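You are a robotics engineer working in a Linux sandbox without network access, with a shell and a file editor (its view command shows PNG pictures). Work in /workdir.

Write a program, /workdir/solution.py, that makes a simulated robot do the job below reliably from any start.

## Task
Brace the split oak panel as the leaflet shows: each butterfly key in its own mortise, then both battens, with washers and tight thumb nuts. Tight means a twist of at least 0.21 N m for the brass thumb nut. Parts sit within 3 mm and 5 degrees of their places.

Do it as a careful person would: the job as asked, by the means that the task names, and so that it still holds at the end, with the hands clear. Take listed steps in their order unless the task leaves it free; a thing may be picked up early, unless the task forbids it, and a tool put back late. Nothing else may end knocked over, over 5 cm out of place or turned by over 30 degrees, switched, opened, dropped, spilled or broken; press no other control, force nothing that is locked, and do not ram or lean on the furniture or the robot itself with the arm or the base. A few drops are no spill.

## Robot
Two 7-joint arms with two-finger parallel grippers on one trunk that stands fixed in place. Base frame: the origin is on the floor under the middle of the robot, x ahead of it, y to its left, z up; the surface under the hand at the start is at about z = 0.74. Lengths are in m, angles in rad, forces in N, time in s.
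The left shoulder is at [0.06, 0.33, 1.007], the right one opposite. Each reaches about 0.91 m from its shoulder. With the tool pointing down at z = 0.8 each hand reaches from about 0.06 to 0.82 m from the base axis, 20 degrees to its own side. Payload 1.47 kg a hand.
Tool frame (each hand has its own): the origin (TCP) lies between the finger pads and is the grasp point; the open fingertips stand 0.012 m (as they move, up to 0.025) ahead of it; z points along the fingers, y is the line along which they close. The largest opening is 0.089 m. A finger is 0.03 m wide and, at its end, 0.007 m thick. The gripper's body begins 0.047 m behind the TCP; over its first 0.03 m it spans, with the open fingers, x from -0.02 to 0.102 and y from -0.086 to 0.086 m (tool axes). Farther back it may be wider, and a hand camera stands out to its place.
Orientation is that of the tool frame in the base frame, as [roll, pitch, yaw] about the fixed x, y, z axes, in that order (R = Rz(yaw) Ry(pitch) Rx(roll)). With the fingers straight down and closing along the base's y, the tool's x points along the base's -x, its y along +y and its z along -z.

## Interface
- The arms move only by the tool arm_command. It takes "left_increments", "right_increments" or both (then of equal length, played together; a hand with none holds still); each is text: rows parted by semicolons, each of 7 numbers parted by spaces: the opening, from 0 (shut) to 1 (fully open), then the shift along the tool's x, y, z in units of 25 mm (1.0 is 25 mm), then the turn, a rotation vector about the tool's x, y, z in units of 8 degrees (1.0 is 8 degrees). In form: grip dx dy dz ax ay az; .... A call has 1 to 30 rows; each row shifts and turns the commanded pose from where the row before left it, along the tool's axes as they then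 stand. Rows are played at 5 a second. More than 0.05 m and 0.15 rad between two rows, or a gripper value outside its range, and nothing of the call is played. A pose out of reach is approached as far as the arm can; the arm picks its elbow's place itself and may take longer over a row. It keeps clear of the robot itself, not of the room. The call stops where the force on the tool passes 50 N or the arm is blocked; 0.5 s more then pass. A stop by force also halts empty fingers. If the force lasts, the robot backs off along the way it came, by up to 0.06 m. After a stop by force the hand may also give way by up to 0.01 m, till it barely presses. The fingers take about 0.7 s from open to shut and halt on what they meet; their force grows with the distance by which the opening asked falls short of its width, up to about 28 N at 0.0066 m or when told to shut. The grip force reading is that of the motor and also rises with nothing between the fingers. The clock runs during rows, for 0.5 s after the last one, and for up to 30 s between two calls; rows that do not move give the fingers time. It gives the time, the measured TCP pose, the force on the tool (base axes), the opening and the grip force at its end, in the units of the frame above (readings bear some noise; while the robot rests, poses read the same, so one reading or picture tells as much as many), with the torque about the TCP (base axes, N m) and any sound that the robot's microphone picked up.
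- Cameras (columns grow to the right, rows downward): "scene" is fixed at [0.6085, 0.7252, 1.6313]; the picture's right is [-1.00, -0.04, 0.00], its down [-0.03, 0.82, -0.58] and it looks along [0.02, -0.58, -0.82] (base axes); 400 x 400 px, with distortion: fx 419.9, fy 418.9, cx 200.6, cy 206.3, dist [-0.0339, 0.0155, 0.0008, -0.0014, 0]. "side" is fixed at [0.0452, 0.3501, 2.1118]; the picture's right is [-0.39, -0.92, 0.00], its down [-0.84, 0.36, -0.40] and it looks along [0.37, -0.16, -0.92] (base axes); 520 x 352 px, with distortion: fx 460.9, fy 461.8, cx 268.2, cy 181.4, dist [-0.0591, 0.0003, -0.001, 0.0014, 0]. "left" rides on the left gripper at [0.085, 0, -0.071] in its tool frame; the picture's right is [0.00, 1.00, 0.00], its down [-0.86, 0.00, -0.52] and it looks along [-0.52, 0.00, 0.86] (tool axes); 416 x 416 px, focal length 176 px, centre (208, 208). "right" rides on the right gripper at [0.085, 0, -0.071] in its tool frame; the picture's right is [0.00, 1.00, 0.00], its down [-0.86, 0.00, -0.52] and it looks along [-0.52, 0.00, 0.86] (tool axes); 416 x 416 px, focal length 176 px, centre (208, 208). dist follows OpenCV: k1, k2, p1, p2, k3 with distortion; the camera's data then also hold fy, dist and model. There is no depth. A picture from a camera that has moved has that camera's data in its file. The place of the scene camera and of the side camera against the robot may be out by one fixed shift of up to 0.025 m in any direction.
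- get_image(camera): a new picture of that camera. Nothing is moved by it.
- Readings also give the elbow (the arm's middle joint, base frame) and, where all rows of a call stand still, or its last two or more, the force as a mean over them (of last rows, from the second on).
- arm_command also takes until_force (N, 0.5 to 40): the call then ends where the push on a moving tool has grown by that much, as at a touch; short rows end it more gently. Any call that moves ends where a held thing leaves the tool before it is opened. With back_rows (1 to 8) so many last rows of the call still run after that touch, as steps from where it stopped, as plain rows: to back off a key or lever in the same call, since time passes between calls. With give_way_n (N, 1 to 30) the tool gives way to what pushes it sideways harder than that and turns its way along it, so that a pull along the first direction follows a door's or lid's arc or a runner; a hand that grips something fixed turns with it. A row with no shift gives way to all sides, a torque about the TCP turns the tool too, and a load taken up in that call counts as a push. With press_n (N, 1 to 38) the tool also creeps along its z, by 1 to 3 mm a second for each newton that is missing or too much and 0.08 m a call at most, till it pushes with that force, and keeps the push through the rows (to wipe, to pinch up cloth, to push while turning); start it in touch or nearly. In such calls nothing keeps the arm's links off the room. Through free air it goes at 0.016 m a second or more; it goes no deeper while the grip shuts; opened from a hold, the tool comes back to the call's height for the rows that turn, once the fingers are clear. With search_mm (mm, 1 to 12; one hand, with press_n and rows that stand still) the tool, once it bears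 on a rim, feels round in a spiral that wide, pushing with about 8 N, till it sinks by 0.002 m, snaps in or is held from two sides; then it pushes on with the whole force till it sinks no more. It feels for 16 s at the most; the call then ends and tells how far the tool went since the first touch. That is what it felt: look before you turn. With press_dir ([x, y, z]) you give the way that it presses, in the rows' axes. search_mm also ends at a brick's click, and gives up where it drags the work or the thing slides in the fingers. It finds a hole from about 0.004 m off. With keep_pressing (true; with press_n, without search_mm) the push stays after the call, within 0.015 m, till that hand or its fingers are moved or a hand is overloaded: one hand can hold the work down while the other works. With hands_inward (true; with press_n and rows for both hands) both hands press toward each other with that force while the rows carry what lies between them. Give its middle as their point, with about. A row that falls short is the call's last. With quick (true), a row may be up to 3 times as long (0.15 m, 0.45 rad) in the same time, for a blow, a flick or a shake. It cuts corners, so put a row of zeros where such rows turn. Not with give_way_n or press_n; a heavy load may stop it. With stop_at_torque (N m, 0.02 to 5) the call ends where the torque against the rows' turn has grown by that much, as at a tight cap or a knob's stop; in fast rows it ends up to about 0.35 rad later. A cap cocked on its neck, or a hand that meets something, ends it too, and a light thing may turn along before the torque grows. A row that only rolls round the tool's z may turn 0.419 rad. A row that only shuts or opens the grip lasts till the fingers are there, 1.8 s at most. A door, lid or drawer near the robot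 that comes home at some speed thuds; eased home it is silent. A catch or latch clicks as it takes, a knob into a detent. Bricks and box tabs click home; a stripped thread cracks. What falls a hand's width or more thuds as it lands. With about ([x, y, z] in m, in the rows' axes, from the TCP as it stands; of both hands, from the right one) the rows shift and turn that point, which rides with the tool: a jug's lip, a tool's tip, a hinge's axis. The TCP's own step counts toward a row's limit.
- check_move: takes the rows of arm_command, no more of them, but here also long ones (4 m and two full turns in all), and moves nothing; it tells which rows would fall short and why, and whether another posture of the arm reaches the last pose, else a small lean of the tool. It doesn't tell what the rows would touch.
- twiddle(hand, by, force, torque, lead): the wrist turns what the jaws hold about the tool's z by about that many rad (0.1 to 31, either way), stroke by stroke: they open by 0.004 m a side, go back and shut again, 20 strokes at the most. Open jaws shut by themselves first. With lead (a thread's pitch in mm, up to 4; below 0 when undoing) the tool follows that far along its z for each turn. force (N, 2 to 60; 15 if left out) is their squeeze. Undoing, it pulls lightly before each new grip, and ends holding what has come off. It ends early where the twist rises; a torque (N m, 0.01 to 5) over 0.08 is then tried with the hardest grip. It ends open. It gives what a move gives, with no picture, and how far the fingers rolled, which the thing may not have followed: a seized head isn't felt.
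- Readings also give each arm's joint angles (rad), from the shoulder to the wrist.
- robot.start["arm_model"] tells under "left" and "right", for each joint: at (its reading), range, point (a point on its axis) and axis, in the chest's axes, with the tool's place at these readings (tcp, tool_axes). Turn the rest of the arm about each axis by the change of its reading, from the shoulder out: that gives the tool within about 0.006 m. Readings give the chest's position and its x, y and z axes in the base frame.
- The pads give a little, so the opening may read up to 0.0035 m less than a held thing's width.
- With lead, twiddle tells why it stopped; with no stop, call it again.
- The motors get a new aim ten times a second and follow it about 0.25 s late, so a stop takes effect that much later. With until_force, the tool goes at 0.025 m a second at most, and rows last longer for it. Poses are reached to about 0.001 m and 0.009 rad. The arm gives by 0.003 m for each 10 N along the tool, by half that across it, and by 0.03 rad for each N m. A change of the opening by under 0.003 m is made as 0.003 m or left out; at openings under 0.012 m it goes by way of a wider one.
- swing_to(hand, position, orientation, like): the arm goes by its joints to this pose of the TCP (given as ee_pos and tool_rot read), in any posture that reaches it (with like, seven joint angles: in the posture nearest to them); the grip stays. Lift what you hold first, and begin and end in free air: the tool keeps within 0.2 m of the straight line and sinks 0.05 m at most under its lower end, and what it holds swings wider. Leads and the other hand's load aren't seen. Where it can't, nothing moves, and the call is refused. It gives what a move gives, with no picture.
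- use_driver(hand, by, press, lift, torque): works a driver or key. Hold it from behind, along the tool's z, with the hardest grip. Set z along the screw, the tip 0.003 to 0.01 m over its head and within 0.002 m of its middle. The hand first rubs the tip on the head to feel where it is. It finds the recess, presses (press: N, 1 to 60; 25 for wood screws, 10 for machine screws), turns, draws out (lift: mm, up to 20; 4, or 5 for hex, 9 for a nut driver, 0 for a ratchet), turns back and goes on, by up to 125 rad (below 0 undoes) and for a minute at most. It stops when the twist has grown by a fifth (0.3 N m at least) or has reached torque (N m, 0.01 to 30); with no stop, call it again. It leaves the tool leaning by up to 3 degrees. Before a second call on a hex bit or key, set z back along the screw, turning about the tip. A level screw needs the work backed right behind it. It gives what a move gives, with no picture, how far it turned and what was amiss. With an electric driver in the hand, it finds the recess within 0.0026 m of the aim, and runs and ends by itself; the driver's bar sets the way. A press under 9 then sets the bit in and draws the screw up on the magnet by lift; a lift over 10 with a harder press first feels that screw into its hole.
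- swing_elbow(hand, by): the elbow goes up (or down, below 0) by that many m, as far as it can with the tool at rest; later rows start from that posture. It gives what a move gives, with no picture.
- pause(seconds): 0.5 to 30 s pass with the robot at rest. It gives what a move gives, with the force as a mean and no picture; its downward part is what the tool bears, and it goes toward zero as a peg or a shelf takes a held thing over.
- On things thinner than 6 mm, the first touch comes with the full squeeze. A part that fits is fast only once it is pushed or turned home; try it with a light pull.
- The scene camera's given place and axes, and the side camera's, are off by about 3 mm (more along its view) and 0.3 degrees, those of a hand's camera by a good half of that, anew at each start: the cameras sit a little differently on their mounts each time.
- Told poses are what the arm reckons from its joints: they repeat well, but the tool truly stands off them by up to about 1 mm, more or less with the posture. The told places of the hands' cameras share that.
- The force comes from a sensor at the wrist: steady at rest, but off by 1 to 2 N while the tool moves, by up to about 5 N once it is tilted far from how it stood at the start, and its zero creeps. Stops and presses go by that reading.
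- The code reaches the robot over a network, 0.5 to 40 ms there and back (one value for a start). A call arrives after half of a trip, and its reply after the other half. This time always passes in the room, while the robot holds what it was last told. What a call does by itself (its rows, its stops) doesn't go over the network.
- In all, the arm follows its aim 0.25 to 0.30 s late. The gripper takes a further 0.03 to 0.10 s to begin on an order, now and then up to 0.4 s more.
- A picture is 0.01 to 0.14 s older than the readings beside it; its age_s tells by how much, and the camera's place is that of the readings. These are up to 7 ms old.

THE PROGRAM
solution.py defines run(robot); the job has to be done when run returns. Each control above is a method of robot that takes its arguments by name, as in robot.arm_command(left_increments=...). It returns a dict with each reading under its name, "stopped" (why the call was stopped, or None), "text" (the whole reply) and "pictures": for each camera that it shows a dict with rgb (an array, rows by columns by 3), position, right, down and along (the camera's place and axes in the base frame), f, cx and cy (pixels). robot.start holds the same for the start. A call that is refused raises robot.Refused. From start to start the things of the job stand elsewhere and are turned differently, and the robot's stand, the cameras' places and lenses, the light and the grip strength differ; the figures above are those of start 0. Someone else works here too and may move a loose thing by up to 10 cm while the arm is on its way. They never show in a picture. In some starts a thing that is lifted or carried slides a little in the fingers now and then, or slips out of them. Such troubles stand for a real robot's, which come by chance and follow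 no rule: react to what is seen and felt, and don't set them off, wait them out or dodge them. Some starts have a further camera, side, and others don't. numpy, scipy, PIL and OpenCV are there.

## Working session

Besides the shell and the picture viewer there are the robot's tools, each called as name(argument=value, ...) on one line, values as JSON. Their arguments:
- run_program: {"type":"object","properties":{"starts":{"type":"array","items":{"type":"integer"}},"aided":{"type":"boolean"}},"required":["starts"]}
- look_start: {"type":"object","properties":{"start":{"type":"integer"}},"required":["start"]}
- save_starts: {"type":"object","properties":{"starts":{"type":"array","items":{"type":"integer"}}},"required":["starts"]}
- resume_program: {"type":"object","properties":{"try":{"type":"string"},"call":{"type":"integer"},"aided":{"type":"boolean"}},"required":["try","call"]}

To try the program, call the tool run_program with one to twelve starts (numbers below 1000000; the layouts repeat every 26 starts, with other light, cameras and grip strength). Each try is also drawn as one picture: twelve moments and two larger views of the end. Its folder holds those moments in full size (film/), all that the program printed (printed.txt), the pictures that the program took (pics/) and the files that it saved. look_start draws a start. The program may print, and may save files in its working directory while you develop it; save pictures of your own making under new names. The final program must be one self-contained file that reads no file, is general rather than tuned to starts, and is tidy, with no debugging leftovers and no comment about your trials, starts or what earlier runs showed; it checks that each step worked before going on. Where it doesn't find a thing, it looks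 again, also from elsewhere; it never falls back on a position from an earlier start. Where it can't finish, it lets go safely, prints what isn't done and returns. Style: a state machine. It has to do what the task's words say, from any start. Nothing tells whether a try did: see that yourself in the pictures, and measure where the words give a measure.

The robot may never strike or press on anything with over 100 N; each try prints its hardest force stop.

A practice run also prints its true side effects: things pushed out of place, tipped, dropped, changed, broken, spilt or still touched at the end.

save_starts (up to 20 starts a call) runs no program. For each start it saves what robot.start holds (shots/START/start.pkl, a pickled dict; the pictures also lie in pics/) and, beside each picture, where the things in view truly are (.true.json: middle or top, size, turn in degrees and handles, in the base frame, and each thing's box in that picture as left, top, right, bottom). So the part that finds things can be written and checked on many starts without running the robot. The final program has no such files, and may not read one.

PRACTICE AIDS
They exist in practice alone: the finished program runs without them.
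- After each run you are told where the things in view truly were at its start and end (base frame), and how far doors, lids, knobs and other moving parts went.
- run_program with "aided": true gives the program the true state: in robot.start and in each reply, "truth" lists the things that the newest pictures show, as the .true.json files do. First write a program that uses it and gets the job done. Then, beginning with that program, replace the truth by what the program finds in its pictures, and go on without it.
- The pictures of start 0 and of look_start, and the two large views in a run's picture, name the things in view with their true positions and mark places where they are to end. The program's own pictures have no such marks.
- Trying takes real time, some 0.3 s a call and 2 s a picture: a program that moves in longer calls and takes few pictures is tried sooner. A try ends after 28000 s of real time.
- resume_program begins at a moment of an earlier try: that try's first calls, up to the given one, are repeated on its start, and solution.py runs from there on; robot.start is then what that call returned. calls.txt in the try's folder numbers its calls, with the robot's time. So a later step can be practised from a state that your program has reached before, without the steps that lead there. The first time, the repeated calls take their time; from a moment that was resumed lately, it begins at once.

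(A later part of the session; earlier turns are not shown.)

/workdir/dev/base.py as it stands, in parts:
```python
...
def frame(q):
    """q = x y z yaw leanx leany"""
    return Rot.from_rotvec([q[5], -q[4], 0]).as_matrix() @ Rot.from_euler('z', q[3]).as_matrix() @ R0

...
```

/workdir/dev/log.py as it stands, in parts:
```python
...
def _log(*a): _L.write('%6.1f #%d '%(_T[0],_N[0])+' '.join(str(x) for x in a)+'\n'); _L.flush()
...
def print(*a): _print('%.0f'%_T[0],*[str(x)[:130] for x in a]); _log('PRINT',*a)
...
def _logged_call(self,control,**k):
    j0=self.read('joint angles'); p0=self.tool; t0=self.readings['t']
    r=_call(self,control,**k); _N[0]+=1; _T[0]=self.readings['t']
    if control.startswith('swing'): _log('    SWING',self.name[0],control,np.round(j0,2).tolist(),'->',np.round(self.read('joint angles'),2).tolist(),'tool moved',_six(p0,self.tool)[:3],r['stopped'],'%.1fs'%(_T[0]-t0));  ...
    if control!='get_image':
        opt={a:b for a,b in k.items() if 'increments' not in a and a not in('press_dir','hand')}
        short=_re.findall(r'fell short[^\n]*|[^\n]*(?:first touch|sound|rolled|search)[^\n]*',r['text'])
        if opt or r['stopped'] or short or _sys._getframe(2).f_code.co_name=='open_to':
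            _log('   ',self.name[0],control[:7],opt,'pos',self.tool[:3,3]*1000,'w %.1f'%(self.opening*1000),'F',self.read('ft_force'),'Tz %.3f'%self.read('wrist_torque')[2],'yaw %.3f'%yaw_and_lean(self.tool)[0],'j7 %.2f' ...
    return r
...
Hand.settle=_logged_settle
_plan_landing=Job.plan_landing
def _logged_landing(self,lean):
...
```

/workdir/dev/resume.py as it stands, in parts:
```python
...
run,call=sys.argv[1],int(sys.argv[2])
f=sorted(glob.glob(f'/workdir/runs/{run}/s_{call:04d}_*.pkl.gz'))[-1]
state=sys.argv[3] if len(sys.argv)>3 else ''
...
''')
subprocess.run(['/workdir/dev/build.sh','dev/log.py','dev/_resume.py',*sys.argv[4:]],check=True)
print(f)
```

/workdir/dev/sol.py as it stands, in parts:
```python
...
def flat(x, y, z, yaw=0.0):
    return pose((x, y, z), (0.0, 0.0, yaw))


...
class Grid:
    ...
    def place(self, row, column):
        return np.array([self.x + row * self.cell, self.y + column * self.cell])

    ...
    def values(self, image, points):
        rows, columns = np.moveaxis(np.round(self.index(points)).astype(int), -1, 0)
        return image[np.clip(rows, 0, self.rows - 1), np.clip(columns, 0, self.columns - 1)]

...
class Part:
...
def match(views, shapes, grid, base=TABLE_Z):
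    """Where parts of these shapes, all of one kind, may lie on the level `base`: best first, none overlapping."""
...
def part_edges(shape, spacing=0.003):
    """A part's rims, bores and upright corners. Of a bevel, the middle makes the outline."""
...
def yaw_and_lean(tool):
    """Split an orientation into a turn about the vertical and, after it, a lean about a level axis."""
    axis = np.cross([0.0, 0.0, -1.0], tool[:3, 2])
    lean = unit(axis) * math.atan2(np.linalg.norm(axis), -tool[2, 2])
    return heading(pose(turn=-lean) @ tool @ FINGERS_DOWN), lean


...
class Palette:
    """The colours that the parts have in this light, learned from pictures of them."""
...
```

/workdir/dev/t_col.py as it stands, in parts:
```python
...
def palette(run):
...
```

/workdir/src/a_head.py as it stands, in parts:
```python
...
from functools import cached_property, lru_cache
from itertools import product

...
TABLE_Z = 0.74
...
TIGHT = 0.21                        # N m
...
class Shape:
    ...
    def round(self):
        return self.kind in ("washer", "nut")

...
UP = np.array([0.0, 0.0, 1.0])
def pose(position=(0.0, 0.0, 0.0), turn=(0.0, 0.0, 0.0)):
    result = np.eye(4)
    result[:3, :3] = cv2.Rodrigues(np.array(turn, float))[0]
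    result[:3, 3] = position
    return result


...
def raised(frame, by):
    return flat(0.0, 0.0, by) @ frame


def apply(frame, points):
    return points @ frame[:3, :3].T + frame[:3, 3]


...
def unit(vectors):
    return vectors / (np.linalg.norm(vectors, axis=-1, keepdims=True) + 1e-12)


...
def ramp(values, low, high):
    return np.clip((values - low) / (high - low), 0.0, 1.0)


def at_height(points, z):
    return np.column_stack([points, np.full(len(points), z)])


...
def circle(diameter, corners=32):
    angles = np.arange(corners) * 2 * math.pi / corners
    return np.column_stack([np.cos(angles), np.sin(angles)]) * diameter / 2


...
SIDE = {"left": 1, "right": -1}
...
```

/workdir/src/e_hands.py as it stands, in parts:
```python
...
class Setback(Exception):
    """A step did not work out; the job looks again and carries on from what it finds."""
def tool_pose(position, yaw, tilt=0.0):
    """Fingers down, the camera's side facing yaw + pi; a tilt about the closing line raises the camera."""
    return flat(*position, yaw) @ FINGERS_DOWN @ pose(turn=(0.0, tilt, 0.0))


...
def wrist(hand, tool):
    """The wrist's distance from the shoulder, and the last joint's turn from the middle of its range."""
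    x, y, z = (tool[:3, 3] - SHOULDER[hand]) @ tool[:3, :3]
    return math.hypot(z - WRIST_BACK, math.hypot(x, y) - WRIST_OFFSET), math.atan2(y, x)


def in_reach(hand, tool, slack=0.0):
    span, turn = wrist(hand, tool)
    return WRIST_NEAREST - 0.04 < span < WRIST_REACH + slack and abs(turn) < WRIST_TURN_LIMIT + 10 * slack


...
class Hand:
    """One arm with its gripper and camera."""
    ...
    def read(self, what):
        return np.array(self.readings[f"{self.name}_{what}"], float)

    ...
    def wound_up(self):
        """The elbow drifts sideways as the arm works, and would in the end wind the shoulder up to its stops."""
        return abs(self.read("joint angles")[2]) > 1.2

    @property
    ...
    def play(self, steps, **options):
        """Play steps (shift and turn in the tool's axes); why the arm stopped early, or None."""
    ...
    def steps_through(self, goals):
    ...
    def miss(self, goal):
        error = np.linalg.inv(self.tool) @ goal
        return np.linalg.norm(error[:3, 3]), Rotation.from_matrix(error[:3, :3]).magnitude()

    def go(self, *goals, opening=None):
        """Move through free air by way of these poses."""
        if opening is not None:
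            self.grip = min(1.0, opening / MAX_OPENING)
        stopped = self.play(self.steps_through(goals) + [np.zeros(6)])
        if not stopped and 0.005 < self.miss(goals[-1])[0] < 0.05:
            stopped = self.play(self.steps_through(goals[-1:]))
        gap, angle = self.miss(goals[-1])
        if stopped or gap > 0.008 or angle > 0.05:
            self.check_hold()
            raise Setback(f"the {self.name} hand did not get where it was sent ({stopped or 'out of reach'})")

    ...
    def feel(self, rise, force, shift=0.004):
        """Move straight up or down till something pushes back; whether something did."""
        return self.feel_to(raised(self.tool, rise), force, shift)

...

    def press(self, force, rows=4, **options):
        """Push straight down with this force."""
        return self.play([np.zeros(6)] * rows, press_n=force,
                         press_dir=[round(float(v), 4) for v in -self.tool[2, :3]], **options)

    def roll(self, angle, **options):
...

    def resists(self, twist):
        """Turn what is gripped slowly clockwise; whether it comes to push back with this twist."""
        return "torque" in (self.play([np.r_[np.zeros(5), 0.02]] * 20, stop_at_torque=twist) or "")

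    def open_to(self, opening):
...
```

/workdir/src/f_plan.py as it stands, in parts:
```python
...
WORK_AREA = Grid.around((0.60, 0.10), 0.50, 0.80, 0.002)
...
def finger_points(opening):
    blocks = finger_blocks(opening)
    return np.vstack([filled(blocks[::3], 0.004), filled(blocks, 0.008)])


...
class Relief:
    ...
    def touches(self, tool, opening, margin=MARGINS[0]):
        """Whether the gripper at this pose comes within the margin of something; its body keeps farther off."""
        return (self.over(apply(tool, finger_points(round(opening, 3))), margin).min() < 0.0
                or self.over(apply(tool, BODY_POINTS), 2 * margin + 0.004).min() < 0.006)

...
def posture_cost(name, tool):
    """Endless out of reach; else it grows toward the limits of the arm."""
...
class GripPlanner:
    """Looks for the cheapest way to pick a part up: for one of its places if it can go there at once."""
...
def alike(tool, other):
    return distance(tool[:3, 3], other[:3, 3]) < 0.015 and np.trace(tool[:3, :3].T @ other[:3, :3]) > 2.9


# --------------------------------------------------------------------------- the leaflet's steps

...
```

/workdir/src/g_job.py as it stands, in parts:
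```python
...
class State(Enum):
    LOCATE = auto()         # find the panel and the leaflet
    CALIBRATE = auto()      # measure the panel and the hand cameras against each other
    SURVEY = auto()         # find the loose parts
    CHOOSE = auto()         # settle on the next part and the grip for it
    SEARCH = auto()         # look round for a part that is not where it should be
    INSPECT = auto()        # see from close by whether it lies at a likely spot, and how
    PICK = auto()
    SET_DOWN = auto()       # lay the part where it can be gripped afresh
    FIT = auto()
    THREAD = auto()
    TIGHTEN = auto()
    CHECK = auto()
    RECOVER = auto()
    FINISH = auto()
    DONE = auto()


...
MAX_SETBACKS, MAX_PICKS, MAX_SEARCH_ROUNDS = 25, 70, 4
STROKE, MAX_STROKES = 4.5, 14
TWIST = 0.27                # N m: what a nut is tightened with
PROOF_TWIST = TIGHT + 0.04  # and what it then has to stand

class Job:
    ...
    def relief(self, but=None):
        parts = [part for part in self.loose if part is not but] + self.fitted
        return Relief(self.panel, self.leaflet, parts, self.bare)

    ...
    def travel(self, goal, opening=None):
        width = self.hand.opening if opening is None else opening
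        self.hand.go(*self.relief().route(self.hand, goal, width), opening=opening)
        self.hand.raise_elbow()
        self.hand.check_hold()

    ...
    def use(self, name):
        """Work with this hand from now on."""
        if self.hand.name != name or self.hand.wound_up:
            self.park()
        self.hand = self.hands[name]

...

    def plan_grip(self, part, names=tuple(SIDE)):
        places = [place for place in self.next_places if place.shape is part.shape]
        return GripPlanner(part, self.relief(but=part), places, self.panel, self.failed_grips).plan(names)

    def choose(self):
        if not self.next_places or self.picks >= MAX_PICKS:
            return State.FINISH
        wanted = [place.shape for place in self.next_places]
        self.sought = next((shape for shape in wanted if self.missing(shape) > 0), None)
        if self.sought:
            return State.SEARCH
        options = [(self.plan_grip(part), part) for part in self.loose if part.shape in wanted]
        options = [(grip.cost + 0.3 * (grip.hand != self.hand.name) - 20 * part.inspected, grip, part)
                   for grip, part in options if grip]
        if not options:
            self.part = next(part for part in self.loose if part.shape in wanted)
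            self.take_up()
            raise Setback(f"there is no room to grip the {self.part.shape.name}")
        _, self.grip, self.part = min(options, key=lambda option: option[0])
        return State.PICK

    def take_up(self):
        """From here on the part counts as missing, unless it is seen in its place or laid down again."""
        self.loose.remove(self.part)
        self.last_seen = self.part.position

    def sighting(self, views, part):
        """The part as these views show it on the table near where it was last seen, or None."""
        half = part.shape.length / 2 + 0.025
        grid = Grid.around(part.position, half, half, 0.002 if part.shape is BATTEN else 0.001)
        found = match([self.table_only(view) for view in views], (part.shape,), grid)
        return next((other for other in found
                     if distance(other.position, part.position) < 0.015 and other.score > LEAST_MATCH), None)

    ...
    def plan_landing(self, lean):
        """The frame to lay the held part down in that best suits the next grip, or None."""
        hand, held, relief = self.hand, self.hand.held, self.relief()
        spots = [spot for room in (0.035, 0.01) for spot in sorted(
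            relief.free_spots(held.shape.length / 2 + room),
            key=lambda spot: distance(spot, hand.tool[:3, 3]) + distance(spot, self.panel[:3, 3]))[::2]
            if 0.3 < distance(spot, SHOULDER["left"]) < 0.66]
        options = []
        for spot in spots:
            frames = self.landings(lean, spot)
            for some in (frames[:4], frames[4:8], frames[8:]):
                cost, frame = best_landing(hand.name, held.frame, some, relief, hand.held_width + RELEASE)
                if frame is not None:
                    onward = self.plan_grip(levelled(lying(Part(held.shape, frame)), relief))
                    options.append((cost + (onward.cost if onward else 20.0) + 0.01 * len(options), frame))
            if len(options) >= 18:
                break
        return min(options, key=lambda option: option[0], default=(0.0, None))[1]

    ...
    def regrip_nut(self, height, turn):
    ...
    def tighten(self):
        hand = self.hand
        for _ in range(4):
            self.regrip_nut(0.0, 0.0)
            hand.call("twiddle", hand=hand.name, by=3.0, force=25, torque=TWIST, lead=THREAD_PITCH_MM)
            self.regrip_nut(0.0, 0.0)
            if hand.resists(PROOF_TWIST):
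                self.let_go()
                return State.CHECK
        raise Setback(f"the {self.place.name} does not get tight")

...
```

```bash
cd /workdir; python3 - <<'E'
import re
def sub(f,a,b,n=1):
    s=open(f).read(); assert s.count(a)>=1,(f,a); open(f,'w').write(s.replace(a,b,n))
f='src/e_hands.py'
sub(f,'''        """The elbow drifts sideways as the arm works, and would in the end wind the shoulder up to its stops."""
        return abs(self.read("joint angles")[2]) > 1.2
''','''        """As the arm works its elbow drifts sideways and its wrist may flip, which brings joints near their stops."""
        angles = self.read("joint angles")
        return abs(angles[2]) > 1.2 or abs(angles[4]) > 1.5

    @property
    def twist(self):
        return float(self.read("wrist_torque")[2])
''')
sub(f,'''        if not stopped and 0.005 < self.miss(goals[-1])[0] < 0.05:
            stopped = self.play(self.steps_through(goals[-1:]))
''','''        for _ in range(2):
            if not stopped and 0.005 < self.miss(goals[-1])[0] < 0.05:
                stopped = self.play(self.steps_through(goals[-1:]) + [np.zeros(6)])
''')
sub(f,'''    def press(self, force, rows=4, **options):
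        """Push straight down with this force."""
        return self.play([np.zeros(6)] * rows, press_n=force,
                         press_dir=[round(float(v), 4) for v in -self.tool[2, :3]], **options)
''','''    def press(self, force, way=(0.0, 0.0, 0.0), **options):
        """Push straight down with this force, sliding along a way if one is given."""
        axes, count = self.tool[:3, :3], 4 + math.ceil(np.linalg.norm(way) / 0.004)
        return self.play([np.r_[np.divide(way, count) @ axes, np.zeros(3)]] * count, press_n=force,
                         press_dir=[round(float(v), 4) for v in -axes[2]], **options)
''')
sub(f,'''    def resists(self, twist):
        """Turn what is gripped slowly clockwise; whether it comes to push back with this twist."""
        return "torque" in (self.play([np.r_[np.zeros(5), 0.02]] * 20, stop_at_torque=twist) or "")
''','''    def twist_up_to(self, twist):
        """Turn clockwise bit by bit; whether the wrist, at rest, comes to read this twist."""
        for _ in range(24):
            self.play([np.r_[np.zeros(5), 0.025]])
            if self.twist >= twist:
                return True
        return False
''')
f='src/g_job.py'
sub(f,'''            self.regrip_nut(0.0, 0.0)
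            if hand.resists(PROOF_TWIST):
''','''            unloaded = hand.twist
            self.regrip_nut(0.0, 0.0)
            if hand.twist_up_to(unloaded + PROOF_TWIST):
''')
sub(f,'PROOF_TWIST = TIGHT + 0.04  # and what it then has to stand','PROOF_TWIST = TIGHT + 0.025     # and what it then has to stand')
sub(f,'TWIST = 0.27                # N m','TWIST = 0.27                    # N m')
sub(f,'''    PICK = auto()
''','''    DRAG = auto()           # draw it out of a spot where the fingers cannot get round it
    PICK = auto()
''')
sub(f,'''        if not options:
            self.part = next(part for part in self.loose if part.shape in wanted)
            self.take_up()
            raise Setback(f"there is no room to grip the {self.part.shape.name}")
        _, self.grip, self.part = min(options, key=lambda option: option[0])
        return State.PICK
''','''        if options:
            _, self.grip, self.part = min(options, key=lambda option: option[0])
            return State.PICK
        self.part = max((part for part in self.loose if part.shape in wanted), key=lambda part: part.inspected)
        if self.part.inspected:
            return State.DRAG
        self.take_up()
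        self.leads = [self.last_seen]
        return State.CHOOSE
''')
sub(f,'''    def sighting(self, views, part):''','''    def drag(self):
        part = self.part
        self.picks += 1
        options = []
        for cost, name, tool, way in islice(drags(part, self.relief(but=part), self.failed_grips), 8):
            onward = self.plan_grip(replace(part, frame=pose(way) @ part.frame), but=part)
            options.append((cost + (onward.cost if onward else 10.0), name, tool, way))
        if not options:
            self.take_up()
            raise Setback(f"there is no way to get at the {part.shape.name}")
        _, name, tool, way = min(options, key=lambda option: option[0])
        self.failed_grips.append(tool)
        self.use(name)
        self.travel(raised(tool, 0.025), 0.0)
        self.take_up()
        if not self.hand.feel(-0.030, 3.0):
            raise Setback(f"the fingertips did not meet the {part.shape.name}")
        self.hand.press(DRAG_FORCE, way)
        self.hand.go(raised(self.hand.tool, 0.035))
        self.leads = [part.position + way[:2]]
        return State.CHOOSE

    def sighting(self, views, part):''')
sub(f,'''    def plan_grip(self, part, names=tuple(SIDE)):
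        places = [place for place in self.next_places if place.shape is part.shape]
        return GripPlanner(part, self.relief(but=part), places,''','''    def plan_grip(self, part, names=tuple(SIDE), but=None):
        places = [place for place in self.next_places if place.shape is part.shape]
        return GripPlanner(part, self.relief(but=but or part), places,''')
sub(f,'STROKE, MAX_STROKES = 4.5, 14\n','STROKE, MAX_STROKES = 4.5, 14\nDRAG_FORCE = 5.0\n')
sub(f,'for room in (0.035, 0.01) for spot','for room in (0.06, 0.035, 0.01) for spot')
sub('src/a_head.py','from itertools import product','from itertools import islice, product')
f='src/f_plan.py'
sub(f,'''# --------------------------------------------------------------------------- the leaflet's steps''','''def drags(part, relief, failed):
    """Ways to slide a part under the tips of the shut fingers, into the most room first: (cost, hand, tool, way)."""
    points, middle = apply(part.frame, part_edges(part.shape).points), apply(part.frame, part.shape.middle)
    halves = np.array([part.shape.length, part.shape.width, part.shape.height]) / 2
    top = middle + UP / np.max(np.abs(part.frame[2, :3]) / halves)
    base = points[:, 2].min()
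    level = (np.abs(relief.heights - base) < 0.003) & ((relief.bare > 0.5) | (base > TABLE_Z + 0.003))
    room = cv2.distanceTransform(level.astype(np.uint8), cv2.DIST_L2, 5) * WORK_AREA.cell
    ways = []
    for way in at_height(np.vstack([circle(2 * length, 24) for length in (0.025, 0.045, 0.07)]), 0.0):
        swept = points + np.linspace(0.1 * way, way, 10)[:, None]
        snags = np.mean(WORK_AREA.values(relief.floor, swept) > swept[..., 2] + 0.002)
        cramped = ramp(WORK_AREA.values(room, points + way), 0.025, 0.0).mean()
        ways.append((60 * snags + 2 * cramped + 3 * np.linalg.norm(way) + 4 * unit(middle)[:2] @ way[:2], way))
    tools = []
    for yaw, tilt in product(np.radians(np.arange(0, 360, 15)), (0.0, 0.3, 0.6, 0.9)):
        tool = tool_pose((0.0, 0.0, 0.0), yaw, tilt)
        tips = apply(tool, finger_points(0.0))
        tool = pose(top - tips[tips[:, 2] < tips[:, 2].min() + 1e-4].mean(axis=0)) @ tool
        tools += [(tilt + posture_cost(name, tool) + sum(alike(tool, other) for other in failed), name, tool)
                  for name in SIDE if in_reach(name, tool) and not relief.touches(tool, 0.0)]
    for cost, way in sorted(ways, key=lambda each: each[0]):
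        for price, name, tool in sorted(tools, key=lambda each: each[0]):
            stages = [pose(share * way) @ tool for share in (0.25, 0.5, 0.75, 1.0)]
            if price < math.inf and all(in_reach(name, stage) and not relief.touches(stage, 0.0) for stage in stages):
                yield cost + price, name, tool, way
                break


# --------------------------------------------------------------------------- the leaflet's steps''')
f='dev/log.py'
sub(f,'''_plan_landing=Job.plan_landing''','''_go=Hand.go
def _logged_go(self,*goals,**k):
    try: _go(self,*goals,**k)
    except Setback:
        _log('  MISS',self.name,'at',self.tool[:3,3]*1000,'goal',goals[-1][:3,3]*1000,'miss %.3f %.2f'%self.miss(goals[-1]),'span %.3f turn %.2f'%wrist(self.name,goals[-1]),self.read('joint angles').round(2).tolist(),'|',' '.join(l for l in self.readings['text'].split('\\n') if not _re.match(r'(left|right|chest|t:)',l))[:300]); raise
Hand.go=_logged_go
_tw=Hand.twist_up_to
def _logged_tw(self,twist):
    seen=[]; play=self.play
    def p(*a,**k): r=play(*a,**k); seen.append(round(self.twist*100)); return r
    self.play=p
    try: r=_tw(self,twist)
    finally: del self.play
    _log('  PROOF',r,'%.3f'%twist,seen); return r
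Hand.twist_up_to=_logged_tw
_plan_landing=Job.plan_landing''')
sub(f,"short=_re.findall(","if control=='arm_command' and _sys._getframe(2).f_code.co_name=='go' and _sys._getframe(2).f_locals.get('_') is not None: _log('    RETRY go from',p0[:3,3]*1000,'to',self.tool[:3,3]*1000,'goal',_sys._getframe(2).f_locals['goals'][-1][:3,3]*1000)\n        short=_re.findall(")
E
cat dev/util.py | head -60; cat dev/build.sh
```

```text
import pickle, json, numpy as np, cv2
def start(n): return pickle.load(open(f'/workdir/shots/{n}/start.pkl','rb'))
def truth(n):
    out={}
    import glob
    for f in glob.glob(f'/workdir/shots/{n}/pics/*.true.json'):
        for t in json.load(open(f))['things']:
            out[(t['name'],tuple(t['centre']))]=t
    return list(out.values())
def save(name,rgb): cv2.imwrite('/workdir/v/'+name,cv2.cvtColor(rgb,cv2.COLOR_RGB2BGR))
def up(im,k): return cv2.resize(im,None,fx=k,fy=k,interpolation=cv2.INTER_CUBIC)
def sheet(ims,cols):
    h=max(i.shape[0] for i in ims); w=max(i.shape[1] for i in ims)
    rows=(len(ims)+cols-1)//cols
    o=np.zeros((rows*h,cols*w,3),np.uint8)
    for k,i in enumerate(ims):
        if i.ndim==2: i=np.dstack([i]*3)
        o[k//cols*h:k//cols*h+i.shape[0],k%cols*w:k%cols*w+i.shape[1]]=i
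    return o
import glob
def pics(run,pat='*'):
    return [pickle.load(open(f,'rb')) for f in sorted(glob.glob(f'/workdir/runs/{run}*/pic_{pat}.pkl'))]
def proj(p,X):
    d=np.asarray(X,float)-p['position']
    z=d@p['along']; x=d@p['right']/z; y=d@p['down']/z
    if 'dist' in p:
        k1,k2,p1,p2,k3=p['dist']; r2=x*x+y*y; k=1+k1*r2+k2*r2*r2+k3*r2**3
        x,y=x*k+2*p1*x*y+p2*(r2+2*x*x), y*k+p1*(r2+2*y*y)+2*p2*x*y
    return np.stack([p['cx']-.5+p['f']*x,p['cy']-.5+p.get('fy',p['f'])*y],-1)
def ortho(p,x0,x1,y0,y1,z,res):
    xs=np.arange(x0,x1,res); ys=np.arange(y0,y1,res)
    X=np.stack(np.meshgrid(xs,ys,[z],indexing='ij'),-1)[:,:,0]
    uv=proj(p,X).astype(np.float32)
    return cv2.remap(p['rgb'],uv[...,0],uv[...,1],cv2.INTER_CUBIC)
def mkview(S,p,h=None,L=None):
    L=L or p['last']; h=h or p.get('cam','left')
    T=np.eye(4); T[:3,:3]=S.Rotation.from_euler('xyz',L[h+'_tool_rot']).as_matrix(); T[:3,3]=L[h+'_ee_pos']
    return S.View(p,T,L[h+'_grip_width'])
PANEL={0:(.614,.125),1:(.564,.075),3:(.564,.175),10:(.564,.175),12:(.564,.175),6:(.564,.225),11:(.564,.225),13:(.564,.225),4:(.564,.025),5:(.564,.025),7:(.564,.025),14:(.564,.025),25:(.564,.025)}
def panel_xy(n): return PANEL.get(n%26,(.564,.125))
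def views(S,run,pat='*'):
    out=[]
    for f in sorted(glob.glob(f'/workdir/runs/{run}/v_{pat}.pkl')):
        p=pickle.load(open(f,'rb'))
        v=S.View(dict(rgb=cv2.imdecode(p['png'],1),f=p['f'],cx=p['cx'],cy=p['cy']),p['tool'],p['opening'],p['mount'])
        v.hand=p['hand']; v.t=p['t']; v.truth=p['truth']; v.file=f.split('/')[-1]; v.extra=p
        out.append(v)
    return out
def u8(x): return np.clip(x,0,255).astype(np.uint8)
def tparts(S,n):
    import math
    names={'extra large butterfly key':S.KEYS[0],'medium butterfly key':S.KEYS[1],'large butterfly key':S.KEYS[2],'small butterfly key':S.KEYS[3],'pale batten':S.BATTEN,'thick white washer':S.WASHER,'brass thumb nut':S.NUT}
    out=[]
    for t in (truth(n%26) if isinstance(n,int) else n):
        if t['name'] in names:
            c=t['centre']; sh=names[t['name']]
            if any(s is sh and np.hypot(*(f[:2,3]-c[:2]))<.004 for s,f in out): continue
            out.append((sh,S.flat(c[0],c[1],c[2]-sh.height/2,math.radians(t['yaw']+90))))
    return out
#!/bin/bash
# build.sh [extra files...] : concatenates src into solution.py (and dev/sol.py for offline tests)
cd /workdir; python3 - "$@" <<'P'
import glob,sys
s='\n\n'.join(open(f).read().strip('\n')+'\n' for f in sorted(glob.glob('src/*.py')))
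open('dev/sol.py','w').write(s)
for f in sys.argv[1:]: s+='\n\n'+open(f).read()
open('solution.py','w').write(s)
compile(s,'solution.py','exec')
P
```

```bash
cd /workdir; cat > dev/offline.py <<'E'
import sys,glob,gzip,pickle,types; sys.path.insert(0,'/workdir/dev')
import numpy as np, cv2, sol as S
np.set_printoptions(precision=3,suppress=True,linewidth=200)
def load(run,call):
    f=sorted(glob.glob(f'/workdir/runs/{run}/s_{call:04d}_*.pkl.gz'))[0]; D=pickle.load(gzip.open(f,'rb'))
    shapes={s.name:s for s in (*S.KEYS,S.BATTEN,S.WASHER,S.NUT)}
    P=lambda p: p and S.Part(shapes[p[0]],p[1],0.9,p[2])
    J=S.Job(types.SimpleNamespace(start=D['readings']))
    J.panel,J.leaflet,J.bare=D['panel'],D['leaflet'],cv2.imdecode(D['bare'],0).astype(np.float32)/255
    J.loose=[P(p) for p in D['loose']]; J.strangers=[P(p) for p in D['strangers']]
    J.palette=S.Palette(); J.palette.counts={k:v.astype(np.float32) for k,v in D['palette'].items()}
    J.last_seen,J.leads,J.failed_grips,J.fit_tries=D['last_seen'],D['leads'],D['failed'],D['fit_tries']
    for p,d in zip(J.places,D['done']): p.done=d
    for n,(m,h,w,g,c) in D['hands'].items(): H=J.hands[n]; H.mount,H.held,H.held_width,H.grip,H.cast=m,P(h),w,g,c
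    J.hand=J.hands[D['hand']]; J.part=P(D['part']); J.place=next((p for p in J.places if p.name==D['place']),None)
    return J
E
dev/build.sh dev/log.py; ls runs/017_start2 | grep "s_05"; cat > dev/t_drag.py <<'E'
from offline import *
import time, itertools
from dataclasses import replace
def show(J,part):
    t=time.time(); g=J.plan_grip(part); print(part.shape.name,part.position,'grip',g and round(g.cost,2),'%.1fs'%(time.time()-t)); t=time.time()
    for c,n,tool,way in itertools.islice(S.drags(part,J.relief(but=part),[]),8):
        o=J.plan_grip(replace(part,frame=S.pose(way)@part.frame),but=part)
        print('   %.2f'%c,n,'yaw %.2f tilt %.2f'%(S.yaw_and_lean(tool)[0],np.linalg.norm(S.yaw_and_lean(tool)[1])),(way*1000).round()[:2],o and round(o.cost,2))
    print('   %.1fs'%(time.time()-t))
J=load('017_start2',508); print(J.panel[:3,3]); print([(p.shape.name,p.position) for p in J.loose])
for p in J.loose:
    if p.shape is S.WASHER: show(J,p)
for xy in ((0,-.057),(0.01,.056),(0,.113),(0.03,-.112),(0,0)):
    p=S.Part(S.WASHER,J.panel@S.flat(*xy,0)); J.loose.append(p); show(J,p); J.loose.remove(p)
J=load('017_start9',196)
for p in J.loose:
    if p.shape.kind=='key': show(J,p)
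E
python3 dev/t_drag.py
```

```text
s_0508_choose.pkl.gz
s_0508_recover.pkl.gz
s_0510_choose.pkl.gz
s_0526_choose.pkl.gz
s_0526_recover.pkl.gz
s_0543_choose.pkl.gz
s_0543_recover.pkl.gz
s_0559_choose.pkl.gz
s_0559_recover.pkl.gz
s_0576_choose.pkl.gz
s_0576_recover.pkl.gz
s_0593_choose.pkl.gz
s_0593_recover.pkl.gz
[0.566 0.125 0.771]
[('thumb nut', array([ 0.717, -0.02 ])), ('thumb nut', array([ 0.503, -0.11 ])), ('thumb nut', array([0.787, 0.374])), ('thumb nut', array([0.699, 0.334])), ('washer', array([ 0.691, -0.032]))]
washer [ 0.691 -0.032] grip None 2.8s
   0.85 right yaw 2.36 tilt 0.30 [ 32. -32.] 1.54
   0.88 right yaw 2.36 tilt 0.30 [ 49. -49.] 1.91
   1.11 left yaw 2.36 tilt 0.30 [ 13. -22.] 2.17
   1.13 left yaw 2.36 tilt 0.30 [ 23. -39.] 1.51
   1.19 left yaw 2.36 tilt 0.30 [  6. -24.] 2.4
   1.27 left yaw 2.36 tilt 0.30 [ 18. -18.] 2.01
   1.25 right yaw -1.57 tilt 0.00 [ -0. -25.] 1.99
   1.51 right yaw -1.57 tilt 0.30 [ 0. 45.] None
   14.5s
washer [0.566 0.068] grip None 2.8s
   0.87 right yaw 0.00 tilt 0.30 [-68.  18.] 0.11
   1.51 left yaw 2.62 tilt 0.60 [68. 18.] 0.11
   0.95 left yaw 3.14 tilt 0.00 [-70.   0.] 1.54
   1.08 left yaw 3.14 tilt 0.00 [-45.   0.] None
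   1.14 left yaw 3.14 tilt 0.00 [70.  0.] 1.55
   1.15 left yaw 2.88 tilt 0.00 [45.  0.] None
   1.90 right yaw 0.00 tilt 0.30 [-43.  12.] 2.67
   1.36 left yaw 3.14 tilt 0.00 [-25.   0.] None
   13.5s
washer [0.577 0.181] grip 2.79 2.8s
   1.00 left yaw 3.14 tilt 0.30 [ 68. -18.] 0.08
   0.75 left yaw 2.88 tilt 0.00 [-70.   0.] 1.84
   1.70 right yaw -1.57 tilt 0.90 [ 43. -12.] 1.25
   1.13 left yaw 2.88 tilt 0.00 [45.  0.] 2.69
   1.18 left yaw 2.88 tilt 0.00 [-25.   0.] 2.79
   1.23 left yaw 2.88 tilt 0.00 [-45.   0.] 3.68
   1.29 left yaw 2.88 tilt 0.00 [-24.  -6.] None
   1.32 left yaw 2.88 tilt 0.00 [70.  0.] 1.54
   13.7s
washer [0.567 0.238] grip None 2.6s
   0.89 left yaw 2.62 tilt 0.60 [-68.  18.] 0.08
   1.18 left yaw -1.83 tilt 0.60 [68. 18.] 0.09
   1.65 right yaw -1.83 tilt 0.90 [-43.  12.] 2.68
   1.78 right yaw -1.83 tilt 0.90 [43. 12.] 1.25
   0.95 left yaw 3.14 tilt 0.00 [-70.   0.] 1.55
   0.98 left yaw 3.14 tilt 0.00 [-45.   0.] 2.71
   1.06 left yaw 2.88 tilt 0.00 [45.  0.] 2.72
   1.13 left yaw 2.88 tilt 0.00 [70.  0.] 1.56
   9.5s
washer [0.595 0.013] grip None 2.8s
   1.88 right yaw -2.62 tilt 0.90 [ 43. -12.] 0.22
   1.31 left yaw 3.14 tilt 0.00 [45.  0.] 1.54
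   1.34 left yaw 3.14 tilt 0.00 [-25.   0.] None
   1.38 left yaw 3.14 tilt 0.00 [-45.   0.] None
   1.49 left yaw 3.14 tilt 0.00 [-70.   0.] None
   1.49 left yaw 3.14 tilt 0.00 [25.  0.] None
   2.78 right yaw -1.83 tilt 0.90 [24. -6.] None
   2.74 left yaw 1.83 tilt 0.60 [-24.  -6.] None
   18.1s
washer [0.566 0.125] grip 2.33 2.5s
   0.37 right yaw -2.36 tilt 0.30 [-68. -18.] 0.04
   0.11 left yaw 2.88 tilt 0.00 [-70.   0.] 0.05
   0.39 left yaw 2.88 tilt 0.00 [ 68. -18.] 0.04
   0.44 left yaw 2.88 tilt 0.00 [70.  0.] 0.04
   0.64 left yaw 2.88 tilt 0.00 [-45.   0.] 1.28
   1.00 right yaw -2.36 tilt 0.30 [-43. -12.] 0.74
   0.81 left yaw 2.88 tilt 0.00 [ 43. -12.] 0.76
   0.83 left yaw 2.88 tilt 0.00 [45.  0.] 0.76
   1.5s
medium key [0.88  0.411] grip None 0.7s
   0.70 left yaw 3.14 tilt 0.60 [-61. -35.] 2.03
   0.70 left yaw 3.14 tilt 0.60 [-68. -18.] 1.73
   0.72 left yaw 3.14 tilt 0.60 [-43. -12.] 2.09
   0.72 left yaw 3.14 tilt 0.60 [-39. -22.] 2.28
   0.72 left yaw 3.14 tilt 0.60 [-70.   0.] 1.42
   0.72 left yaw 3.14 tilt 0.60 [-32. -32.] 2.38
   0.75 left yaw 3.14 tilt 0.60 [-68.  18.] 1.4
   0.97 left yaw 2.88 tilt 0.90 [-23. -39.] 2.55
   3.8s
```

```bash
cd /workdir; sed -i "s|f=sorted(glob.glob(f'/workdir/runs/{run}/s_{call:04d}_\*.pkl.gz'))\[-1\]|f=(glob.glob(f'/workdir/runs/{run}/s_{call:04d}_{sys.argv[3] if len(sys.argv)>3 else 0}.pkl.gz') or sorted(glob.glob(f'/workdir/runs/{run}/s_{call:04d}_*.pkl.gz')))[-1]|" dev/resume.py
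cat > dev/x_dragtest.py <<'E'
# dev only: after the first washer is in, lay the last loose nut... just run on
E
python3 dev/resume.py 017_start2 508 choose
```

```text
/workdir/runs/017_start2/s_0508_choose.pkl.gz
```

resume_program(try="017_start2", call=508, aided=true)

```text
start 2: the program ran to its end; ended at 1548 s after 432 calls; force stops 0; side effects: none; picture: runs/018_start2/film.png
truly, at the start (base frame, m): small butterfly key middle [0.644, -0.117, 0.751], turned -114.0 degrees; large butterfly key middle [0.603, 0.437, 0.751], turned 97.0 degrees; medium butterfly key middle [0.375, 0.35, 0.751], turned 51.0 degrees; extra large butterfly key middle [0.513, -0.173, 0.751], turned -109.0 degrees; pale batten middle [0.566, 0.37, 0.749], turned -87.0 degrees; pale batten middle [0.714, 0.149, 0.749], turned 15.0 degrees; thick white washer middle [0.404, 0.081, 0.744], turned 173.0 degrees; thick white washer middle [0.424, 0.463, 0.744], turned -80.0 degrees; thick white washer middle [0.741, -0.181, 0.744], turned -46.0 degrees; thick white washer middle [0.702, -0.1, 0.744], turned -36.0 degrees; brass thumb nut middle [0.701, 0.334, 0.748], turned -85.0 degrees; brass thumb nut middle [0.789, 0.373, 0.748], turned 8.0 degrees; brass thumb nut middle [0.716, -0.022, 0.748], turned 28.0 degrees; brass thumb nut middle [0.502, -0.11, 0.748], turned -70.0 degrees; split oak panel middle [0.564, 0.125, 0.776], turned -90.0 degrees; gilt capital middle [0.384, -0.288, 0.748], turned -90.0 degrees
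truly, at the end (base frame, m): small butterfly key middle [0.563, 0.262, 0.772], turned 90.0 degrees; large butterfly key middle [0.564, 0.152, 0.772], turned -89.0 degrees; medium butterfly key middle [0.564, 0.095, 0.772], turned 90.0 degrees; extra large butterfly key middle [0.564, -0.013, 0.772], turned -90.0 degrees; pale batten middle [0.564, 0.209, 0.779], turned -90.0 degrees; pale batten middle [0.564, 0.039, 0.779], turned 90.0 degrees; thick white washer middle [0.496, 0.04, 0.792], turned -174.0 degrees; thick white washer middle [0.632, 0.209, 0.792], turned 179.0 degrees; thick white washer middle [0.633, 0.04, 0.792], turned 22.0 degrees; brass thumb nut middle [0.632, 0.04, 0.804], turned -163.0 degrees; brass thumb nut middle [0.631, 0.21, 0.804], turned 151.0 degrees; brass thumb nut middle [0.495, 0.209, 0.804], turned 54.0 degrees; brass thumb nut middle [0.496, 0.039, 0.804], turned -31.0 degrees; gilt gable middle [0.349, -0.55, 0.767], turned -90.0 degrees; red column middle [0.414, -0.41, 0.79], turned -90.0 degrees; blue column middle [0.469, -0.41, 0.79], turned -90.0 degrees
```

```bash
cd /workdir; dev/lg 018_start2 0 930 230 | head -70; grep -E "PROOF|twiddle|PRINT|MISS|RETRY" runs/018_start2/log.txt | cut -c1-250
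```

```text
   0.0 #508 CHOOSE right 
   0.0 #508 DRAG right 
 840.0 #510     SWING r swing_elbow [0.67, 0.96, -0.27, 1.16, -0.08, 0.97, 1.36] -> [0.67, 0.96, -0.27, 1.16, -0.08, 0.97, 1.36] tool moved [-0.  -0.  -0.3] None 0.9s
 842.3 #511     r arm_com {'until_force': 3.0} pos [696.9 -37.7 775.6] w 0.0 F [-0.1  0.1  1.1] Tz 0.010 yaw 2.353 j7 -1.37 STOP stopped in row 8 (right hand): the force on the tool changed by as muc 
 846.0 #512     r arm_com {'press_n': 5.0} pos [729.3 -67.4 775.6] w 0.0 F [-0.6  1.2  5. ] Tz 0.000 yaw 2.354 j7 -1.30  
 847.1 #513   CPU 16
 847.1 #513 CHOOSE right 
 847.1 #513 SEARCH right 
 847.1 #513   leads [[723.0, -64.0]]
 847.1 #513 INSPECT right 
 856.0 #517     SWING r swing_elbow [0.6, 0.78, -0.31, 1.34, 0.29, 0.86, 2.04] -> [0.6, 0.78, -0.31, 1.35, 0.29, 0.86, 2.04] tool moved [ 0.   0.1 -0.1] None 0.8s
 867.9 #524     SWING r swing_elbow [0.03, 0.83, 0.51, 1.33, -0.47, 0.9, -1.96] -> [0.13, 0.79, 0.35, 1.34, -0.32, 0.87, -2.03] tool moved [-0.1 -0.   0.1] None 1.0s
 867.9 #525   found washer [722.3 -62.2 744. ] tilt 0 yaw 31 sc 0.60 truth [('wast', 722, -62, 744, -152.0, 180)]
 867.9 #525 CHOOSE right 
 867.9 #525 PICK right 
 874.6 #528   settled [0.1 0.3 0.1] [-0.3  0.  -0.9] goal [722.3 -63.8 775.5]
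 875.8 #529     r arm_com {'until_force': 4.0} pos [722.5 -63.6 767.3] w 42.1 F [0.1 0.  0.4] Tz 0.020 yaw -1.547 j7 1.19  
 877.3 #530     r arm_com {} pos [722.5 -63.6 767.5] w 23.9 F [ 0.1 -0.1  0.4] Tz 0.020 yaw -1.547 j7 1.19  
 878.6 #531     r arm_com {'until_force': 12.0} pos [722.5 -63.7 780.1] w 23.9 F [ 0.1 -0.2 -0.1] Tz 0.010 yaw -1.547 j7 1.19  
 878.6 #531   grip washer [722.3 -62.2 744. ] tilt 0 yaw 31 sc 0.60 r w24 t0.07 r-0.00 skew0.00 u-0 d3.2 o18 c1.55 STAGE
 878.6 #531 SET_DOWN right 
 878.6 #531   landing lean [-0.0, 0.07, 0.0] washer [380.   0. 744.] tilt 0 yaw -30 sc 0.00
 888.0 #533     r arm_com {'until_force': 3.0} pos [379.1  -1.4 767.3] w 23.9 F [0.1 0.  0.7] Tz 0.010 yaw -2.620 j7 -0.39 STOP stopped in row 7 (right hand): the force on the tool changed by as muc 
 889.0 #534     r arm_com {} pos [379.1  -1.4 767.3] w 34.1 F [ 0.2 -0.1  0.5] Tz 0.020 yaw -2.620 j7 -0.39  
 890.0 #535 CHOOSE right 
 890.0 #535 PICK right 
 895.5 #537     SWING r swing_elbow [0.05, -0.46, -0.54, 2.18, -0.23, 1.36, -0.39] -> [-0.11, -0.42, -0.41, 2.18, -0.17, 1.35, -0.45] tool moved [0.1 0.  0.2] None 1.0s
 896.8 #538     SWING r swing_to [-0.11, -0.42, -0.41, 2.18, -0.17, 1.35, -0.45] -> [-0.56, -0.38, -0.04, 2.19, -0.02, 1.33, -0.6] tool moved [-1.6 -0.4 -0.3] None 1.3s
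 901.5 #540   sight washer ('0.97', array([-1.,  1.]))
 903.8 #542     RETRY go from [355.2  25.3 826. ] to [355.3  24.2 825.9] goal [379.3   0.3 816.5]
 907.2 #543     RETRY go from [355.3  24.2 825.9] to [380.    0.6 816.5] goal [379.3   0.3 816.5]
 908.5 #544     SWING l swing_elbow [2.02, 0.64, -1.28, 2.22, 0.81, 0.91, -0.56] -> [1.55, 0.28, -0.76, 2.26, 0.3, 0.7, -0.2] tool moved [-0.2  0.2 -0.1] None 1.3s
 908.5 #545   shows 0.72 washer [379.3   0.3 744. ] truth [('wast', 380, -1, 744, 146.0, 180)]
 909.7 #546   settled [ 0.1  0.  -0.7] [-3.6  2.  -1.4] goal [379.3   0.3 774.5]
 910.7 #547     l arm_com {'until_force': 4.0} pos [379.8   0.2 766.6] w 41.6 F [-0.1 -0.1  0.2] Tz -0.010 yaw 2.358 j7 -0.30  
 911.6 #548     l arm_com {} pos [379.8   0.1 766.7] w 23.7 F [-0.1 -0.2  0.2] Tz -0.010 yaw 2.358 j7 -0.30  
 913.0 #549     l arm_com {'until_force': 12.0} pos [379.5   0.4 779. ] w 23.7 F [0.1 0.  0.2] Tz -0.010 yaw 2.358 j7 -0.28  
 913.0 #549   grip washer [379.3   0.3 744. ] tilt 0 yaw 0 sc 0.00 l w24 t0.00 r0.00 skew0.00 u0 d4.3 o18 c0.05 washer on the far stud of the second batten
 913.0 #549 FIT left washer on the far stud of the second batten
 918.5 #551     SWING l swing_elbow [0.85, 0.64, -0.81, 1.65, 0.51, 1.08, -0.39] -> [0.61, 0.54, -0.49, 1.66, 0.28, 1.01, -0.24] tool moved [ 0.4  0.2 -0.2] None 1.1s
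 918.5 #552   fit measure_hold [-0.5 -0.5 -0.1  1.3 -5.6  0. ] match 0.82 seen 0.23
 918.5 #552   fit measure_hold [-1.5  0.8  0.9  7.3  0.9 -0. ] match 0.80 seen 0.23
 918.5 #552   fit measure_hold [ 0.4 -0.3 -0.2  0.6 -2.   0. ] match 0.38 seen 0.25
 919.6 #554   fit measure_panel [-0.5 -1.7  1.8 -0.7  0.4 24.2] match 1.00 seen 0.45
 922.8 #558   settled [ 0.1  0.1 -0.8] [-0.7  6.  -0.6] goal [632.9 209.9 840.2]
 924.2 #559     l arm_com {'until_force': 4.0} pos [632.6 210.2 834.2] w 23.7 F [ 0.  -0.2  0.4] Tz -0.010 yaw 2.896 j7 -0.24 STOP stopped in row 4 (left hand): the force on the tool changed by as much 
 927.4 #560     l arm_com {'press_n': 10.0, 'search_mm': 3} pos [632.4 210.2 814.1] w 23.1 F [ 0.  -0.1  1.7] Tz -0.010 yaw 2.896 j7 -0.25 STOP stopped in row 4 (left hand): it sank and bears again, or is held from ['the left tool
 928.2 #561     l arm_com {'until_force': 4.0} pos [632.5 210.3 814.1] w 23.1 F [ 0.  -0.1  0.8] Tz -0.010 yaw 2.896 j7 -0.25  
 929.5 #562     l arm_com {'press_n': 10.0} pos [632.7 210.4 814.1] w 23.1 F [-5.5  0.9 10.6] Tz 0.000 yaw 2.896 j7 -0.25  
 903.8 #542     RETRY go from [355.2  25.3 826. ] to [355.3  24.2 825.9] goal [379.3   0.3 816.5]
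 907.2 #543     RETRY go from [355.3  24.2 825.9] to [380.    0.6 816.5] goal [379.3   0.3 816.5]
 932.8 #565     RETRY go from [632.5 210.  842.8] to [632.9 211.3 849.4] goal [632.5 210.6 849. ]
1066.4 #640     l twiddle {'by': 3.0, 'force': 25, 'torque': 0.27, 'lead': 1.0} pos [631.9  40.5 827.6] w 42.1 F [ 0.4 -0.2  0.4] Tz -0.010 yaw 1.714 j7 -0.83  ['fingers rolled: 3.002']
1071.3 #645   PROOF True 0.225 [25]
1217.8 #728     r twiddle {'by': 3.0, 'force': 25, 'torque': 0.27, 'lead': 1.0} pos [496.6  39.3 825.8] w 42.9 F [ 0.2 -0.2  0.2] Tz 0.000 yaw -2.409 j7 -0.07 STOP the twist at the wrist rose to the torque asked for ['fingers rolled: 0.524']
1223.7 #735   PROOF True 0.235 [16, 19, 28]
1359.2 #817     r twiddle {'by': 3.0, 'force': 25, 'torque': 0.27, 'lead': 1.0} pos [496.3 209.5 825.2] w 41.6 F [ 0.5 -0.4  0.2] Tz 0.000 yaw -2.475 j7 -0.27 STOP the twist at the wrist rose to the torque asked for ['fingers rolled: 0.175']
1372.8 #834   PROOF True 0.235 [15, 17, 14, 11, 10, 10, 10, 2, 2, 14, 19, 26]
1521.4 #914     l twiddle {'by': 3.0, 'force': 25, 'torque': 0.27, 'lead': 1.0} pos [629.9 210.6 825.7] w 42.1 F [ 0.2 -0.4  0. ] Tz 0.000 yaw -0.091 j7 -2.75  ['fingers rolled: 3.002']
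1536.1 #931   PROOF True 0.235 [13, 12, 11, 8, 8, 6, 5, 1, 3, 10, 16, 25]
```

```bash
cd /workdir; python3 - <<'E'
def sub(f,a,b,n=1):
    s=open(f).read(); assert s.count(a)>=1,(f,a); open(f,'w').write(s.replace(a,b,n))
sub('src/e_hands.py','''        for _ in range(24):
            self.play([np.r_[np.zeros(5), 0.025]])''','''        for _ in range(40):
            self.play([np.r_[np.zeros(5), 0.015]])''')
sub('src/f_plan.py','''    for cost, way in sorted(ways, key=lambda each: each[0]):
        for price, name, tool in sorted(tools, key=lambda each: each[0]):
            stages = [pose(share * way) @ tool for share in (0.25, 0.5, 0.75, 1.0)]
            if price < math.inf and all(in_reach(name, stage) and not relief.touches(stage, 0.0) for stage in stages):
''','''    tools = sorted((each for each in tools if each[0] < math.inf), key=lambda each: each[0])
    for cost, way in sorted(ways, key=lambda each: each[0]):
        for price, name, tool in tools:
            stages = [pose(share * way) @ tool for share in (0.25, 0.5, 0.75, 1.0)]
            if all(in_reach(name, stage) and not relief.touches(stage, 0.0) for stage in stages):
''')
sub('src/f_plan.py','for name in SIDE if in_reach(name, tool) and not relief.touches(tool, 0.0)]','for name in SIDE if not relief.touches(tool, 0.0)]')
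E
dev/build.sh dev/log.py; cp -r src bak/src_019
```

```text
(no output)
```

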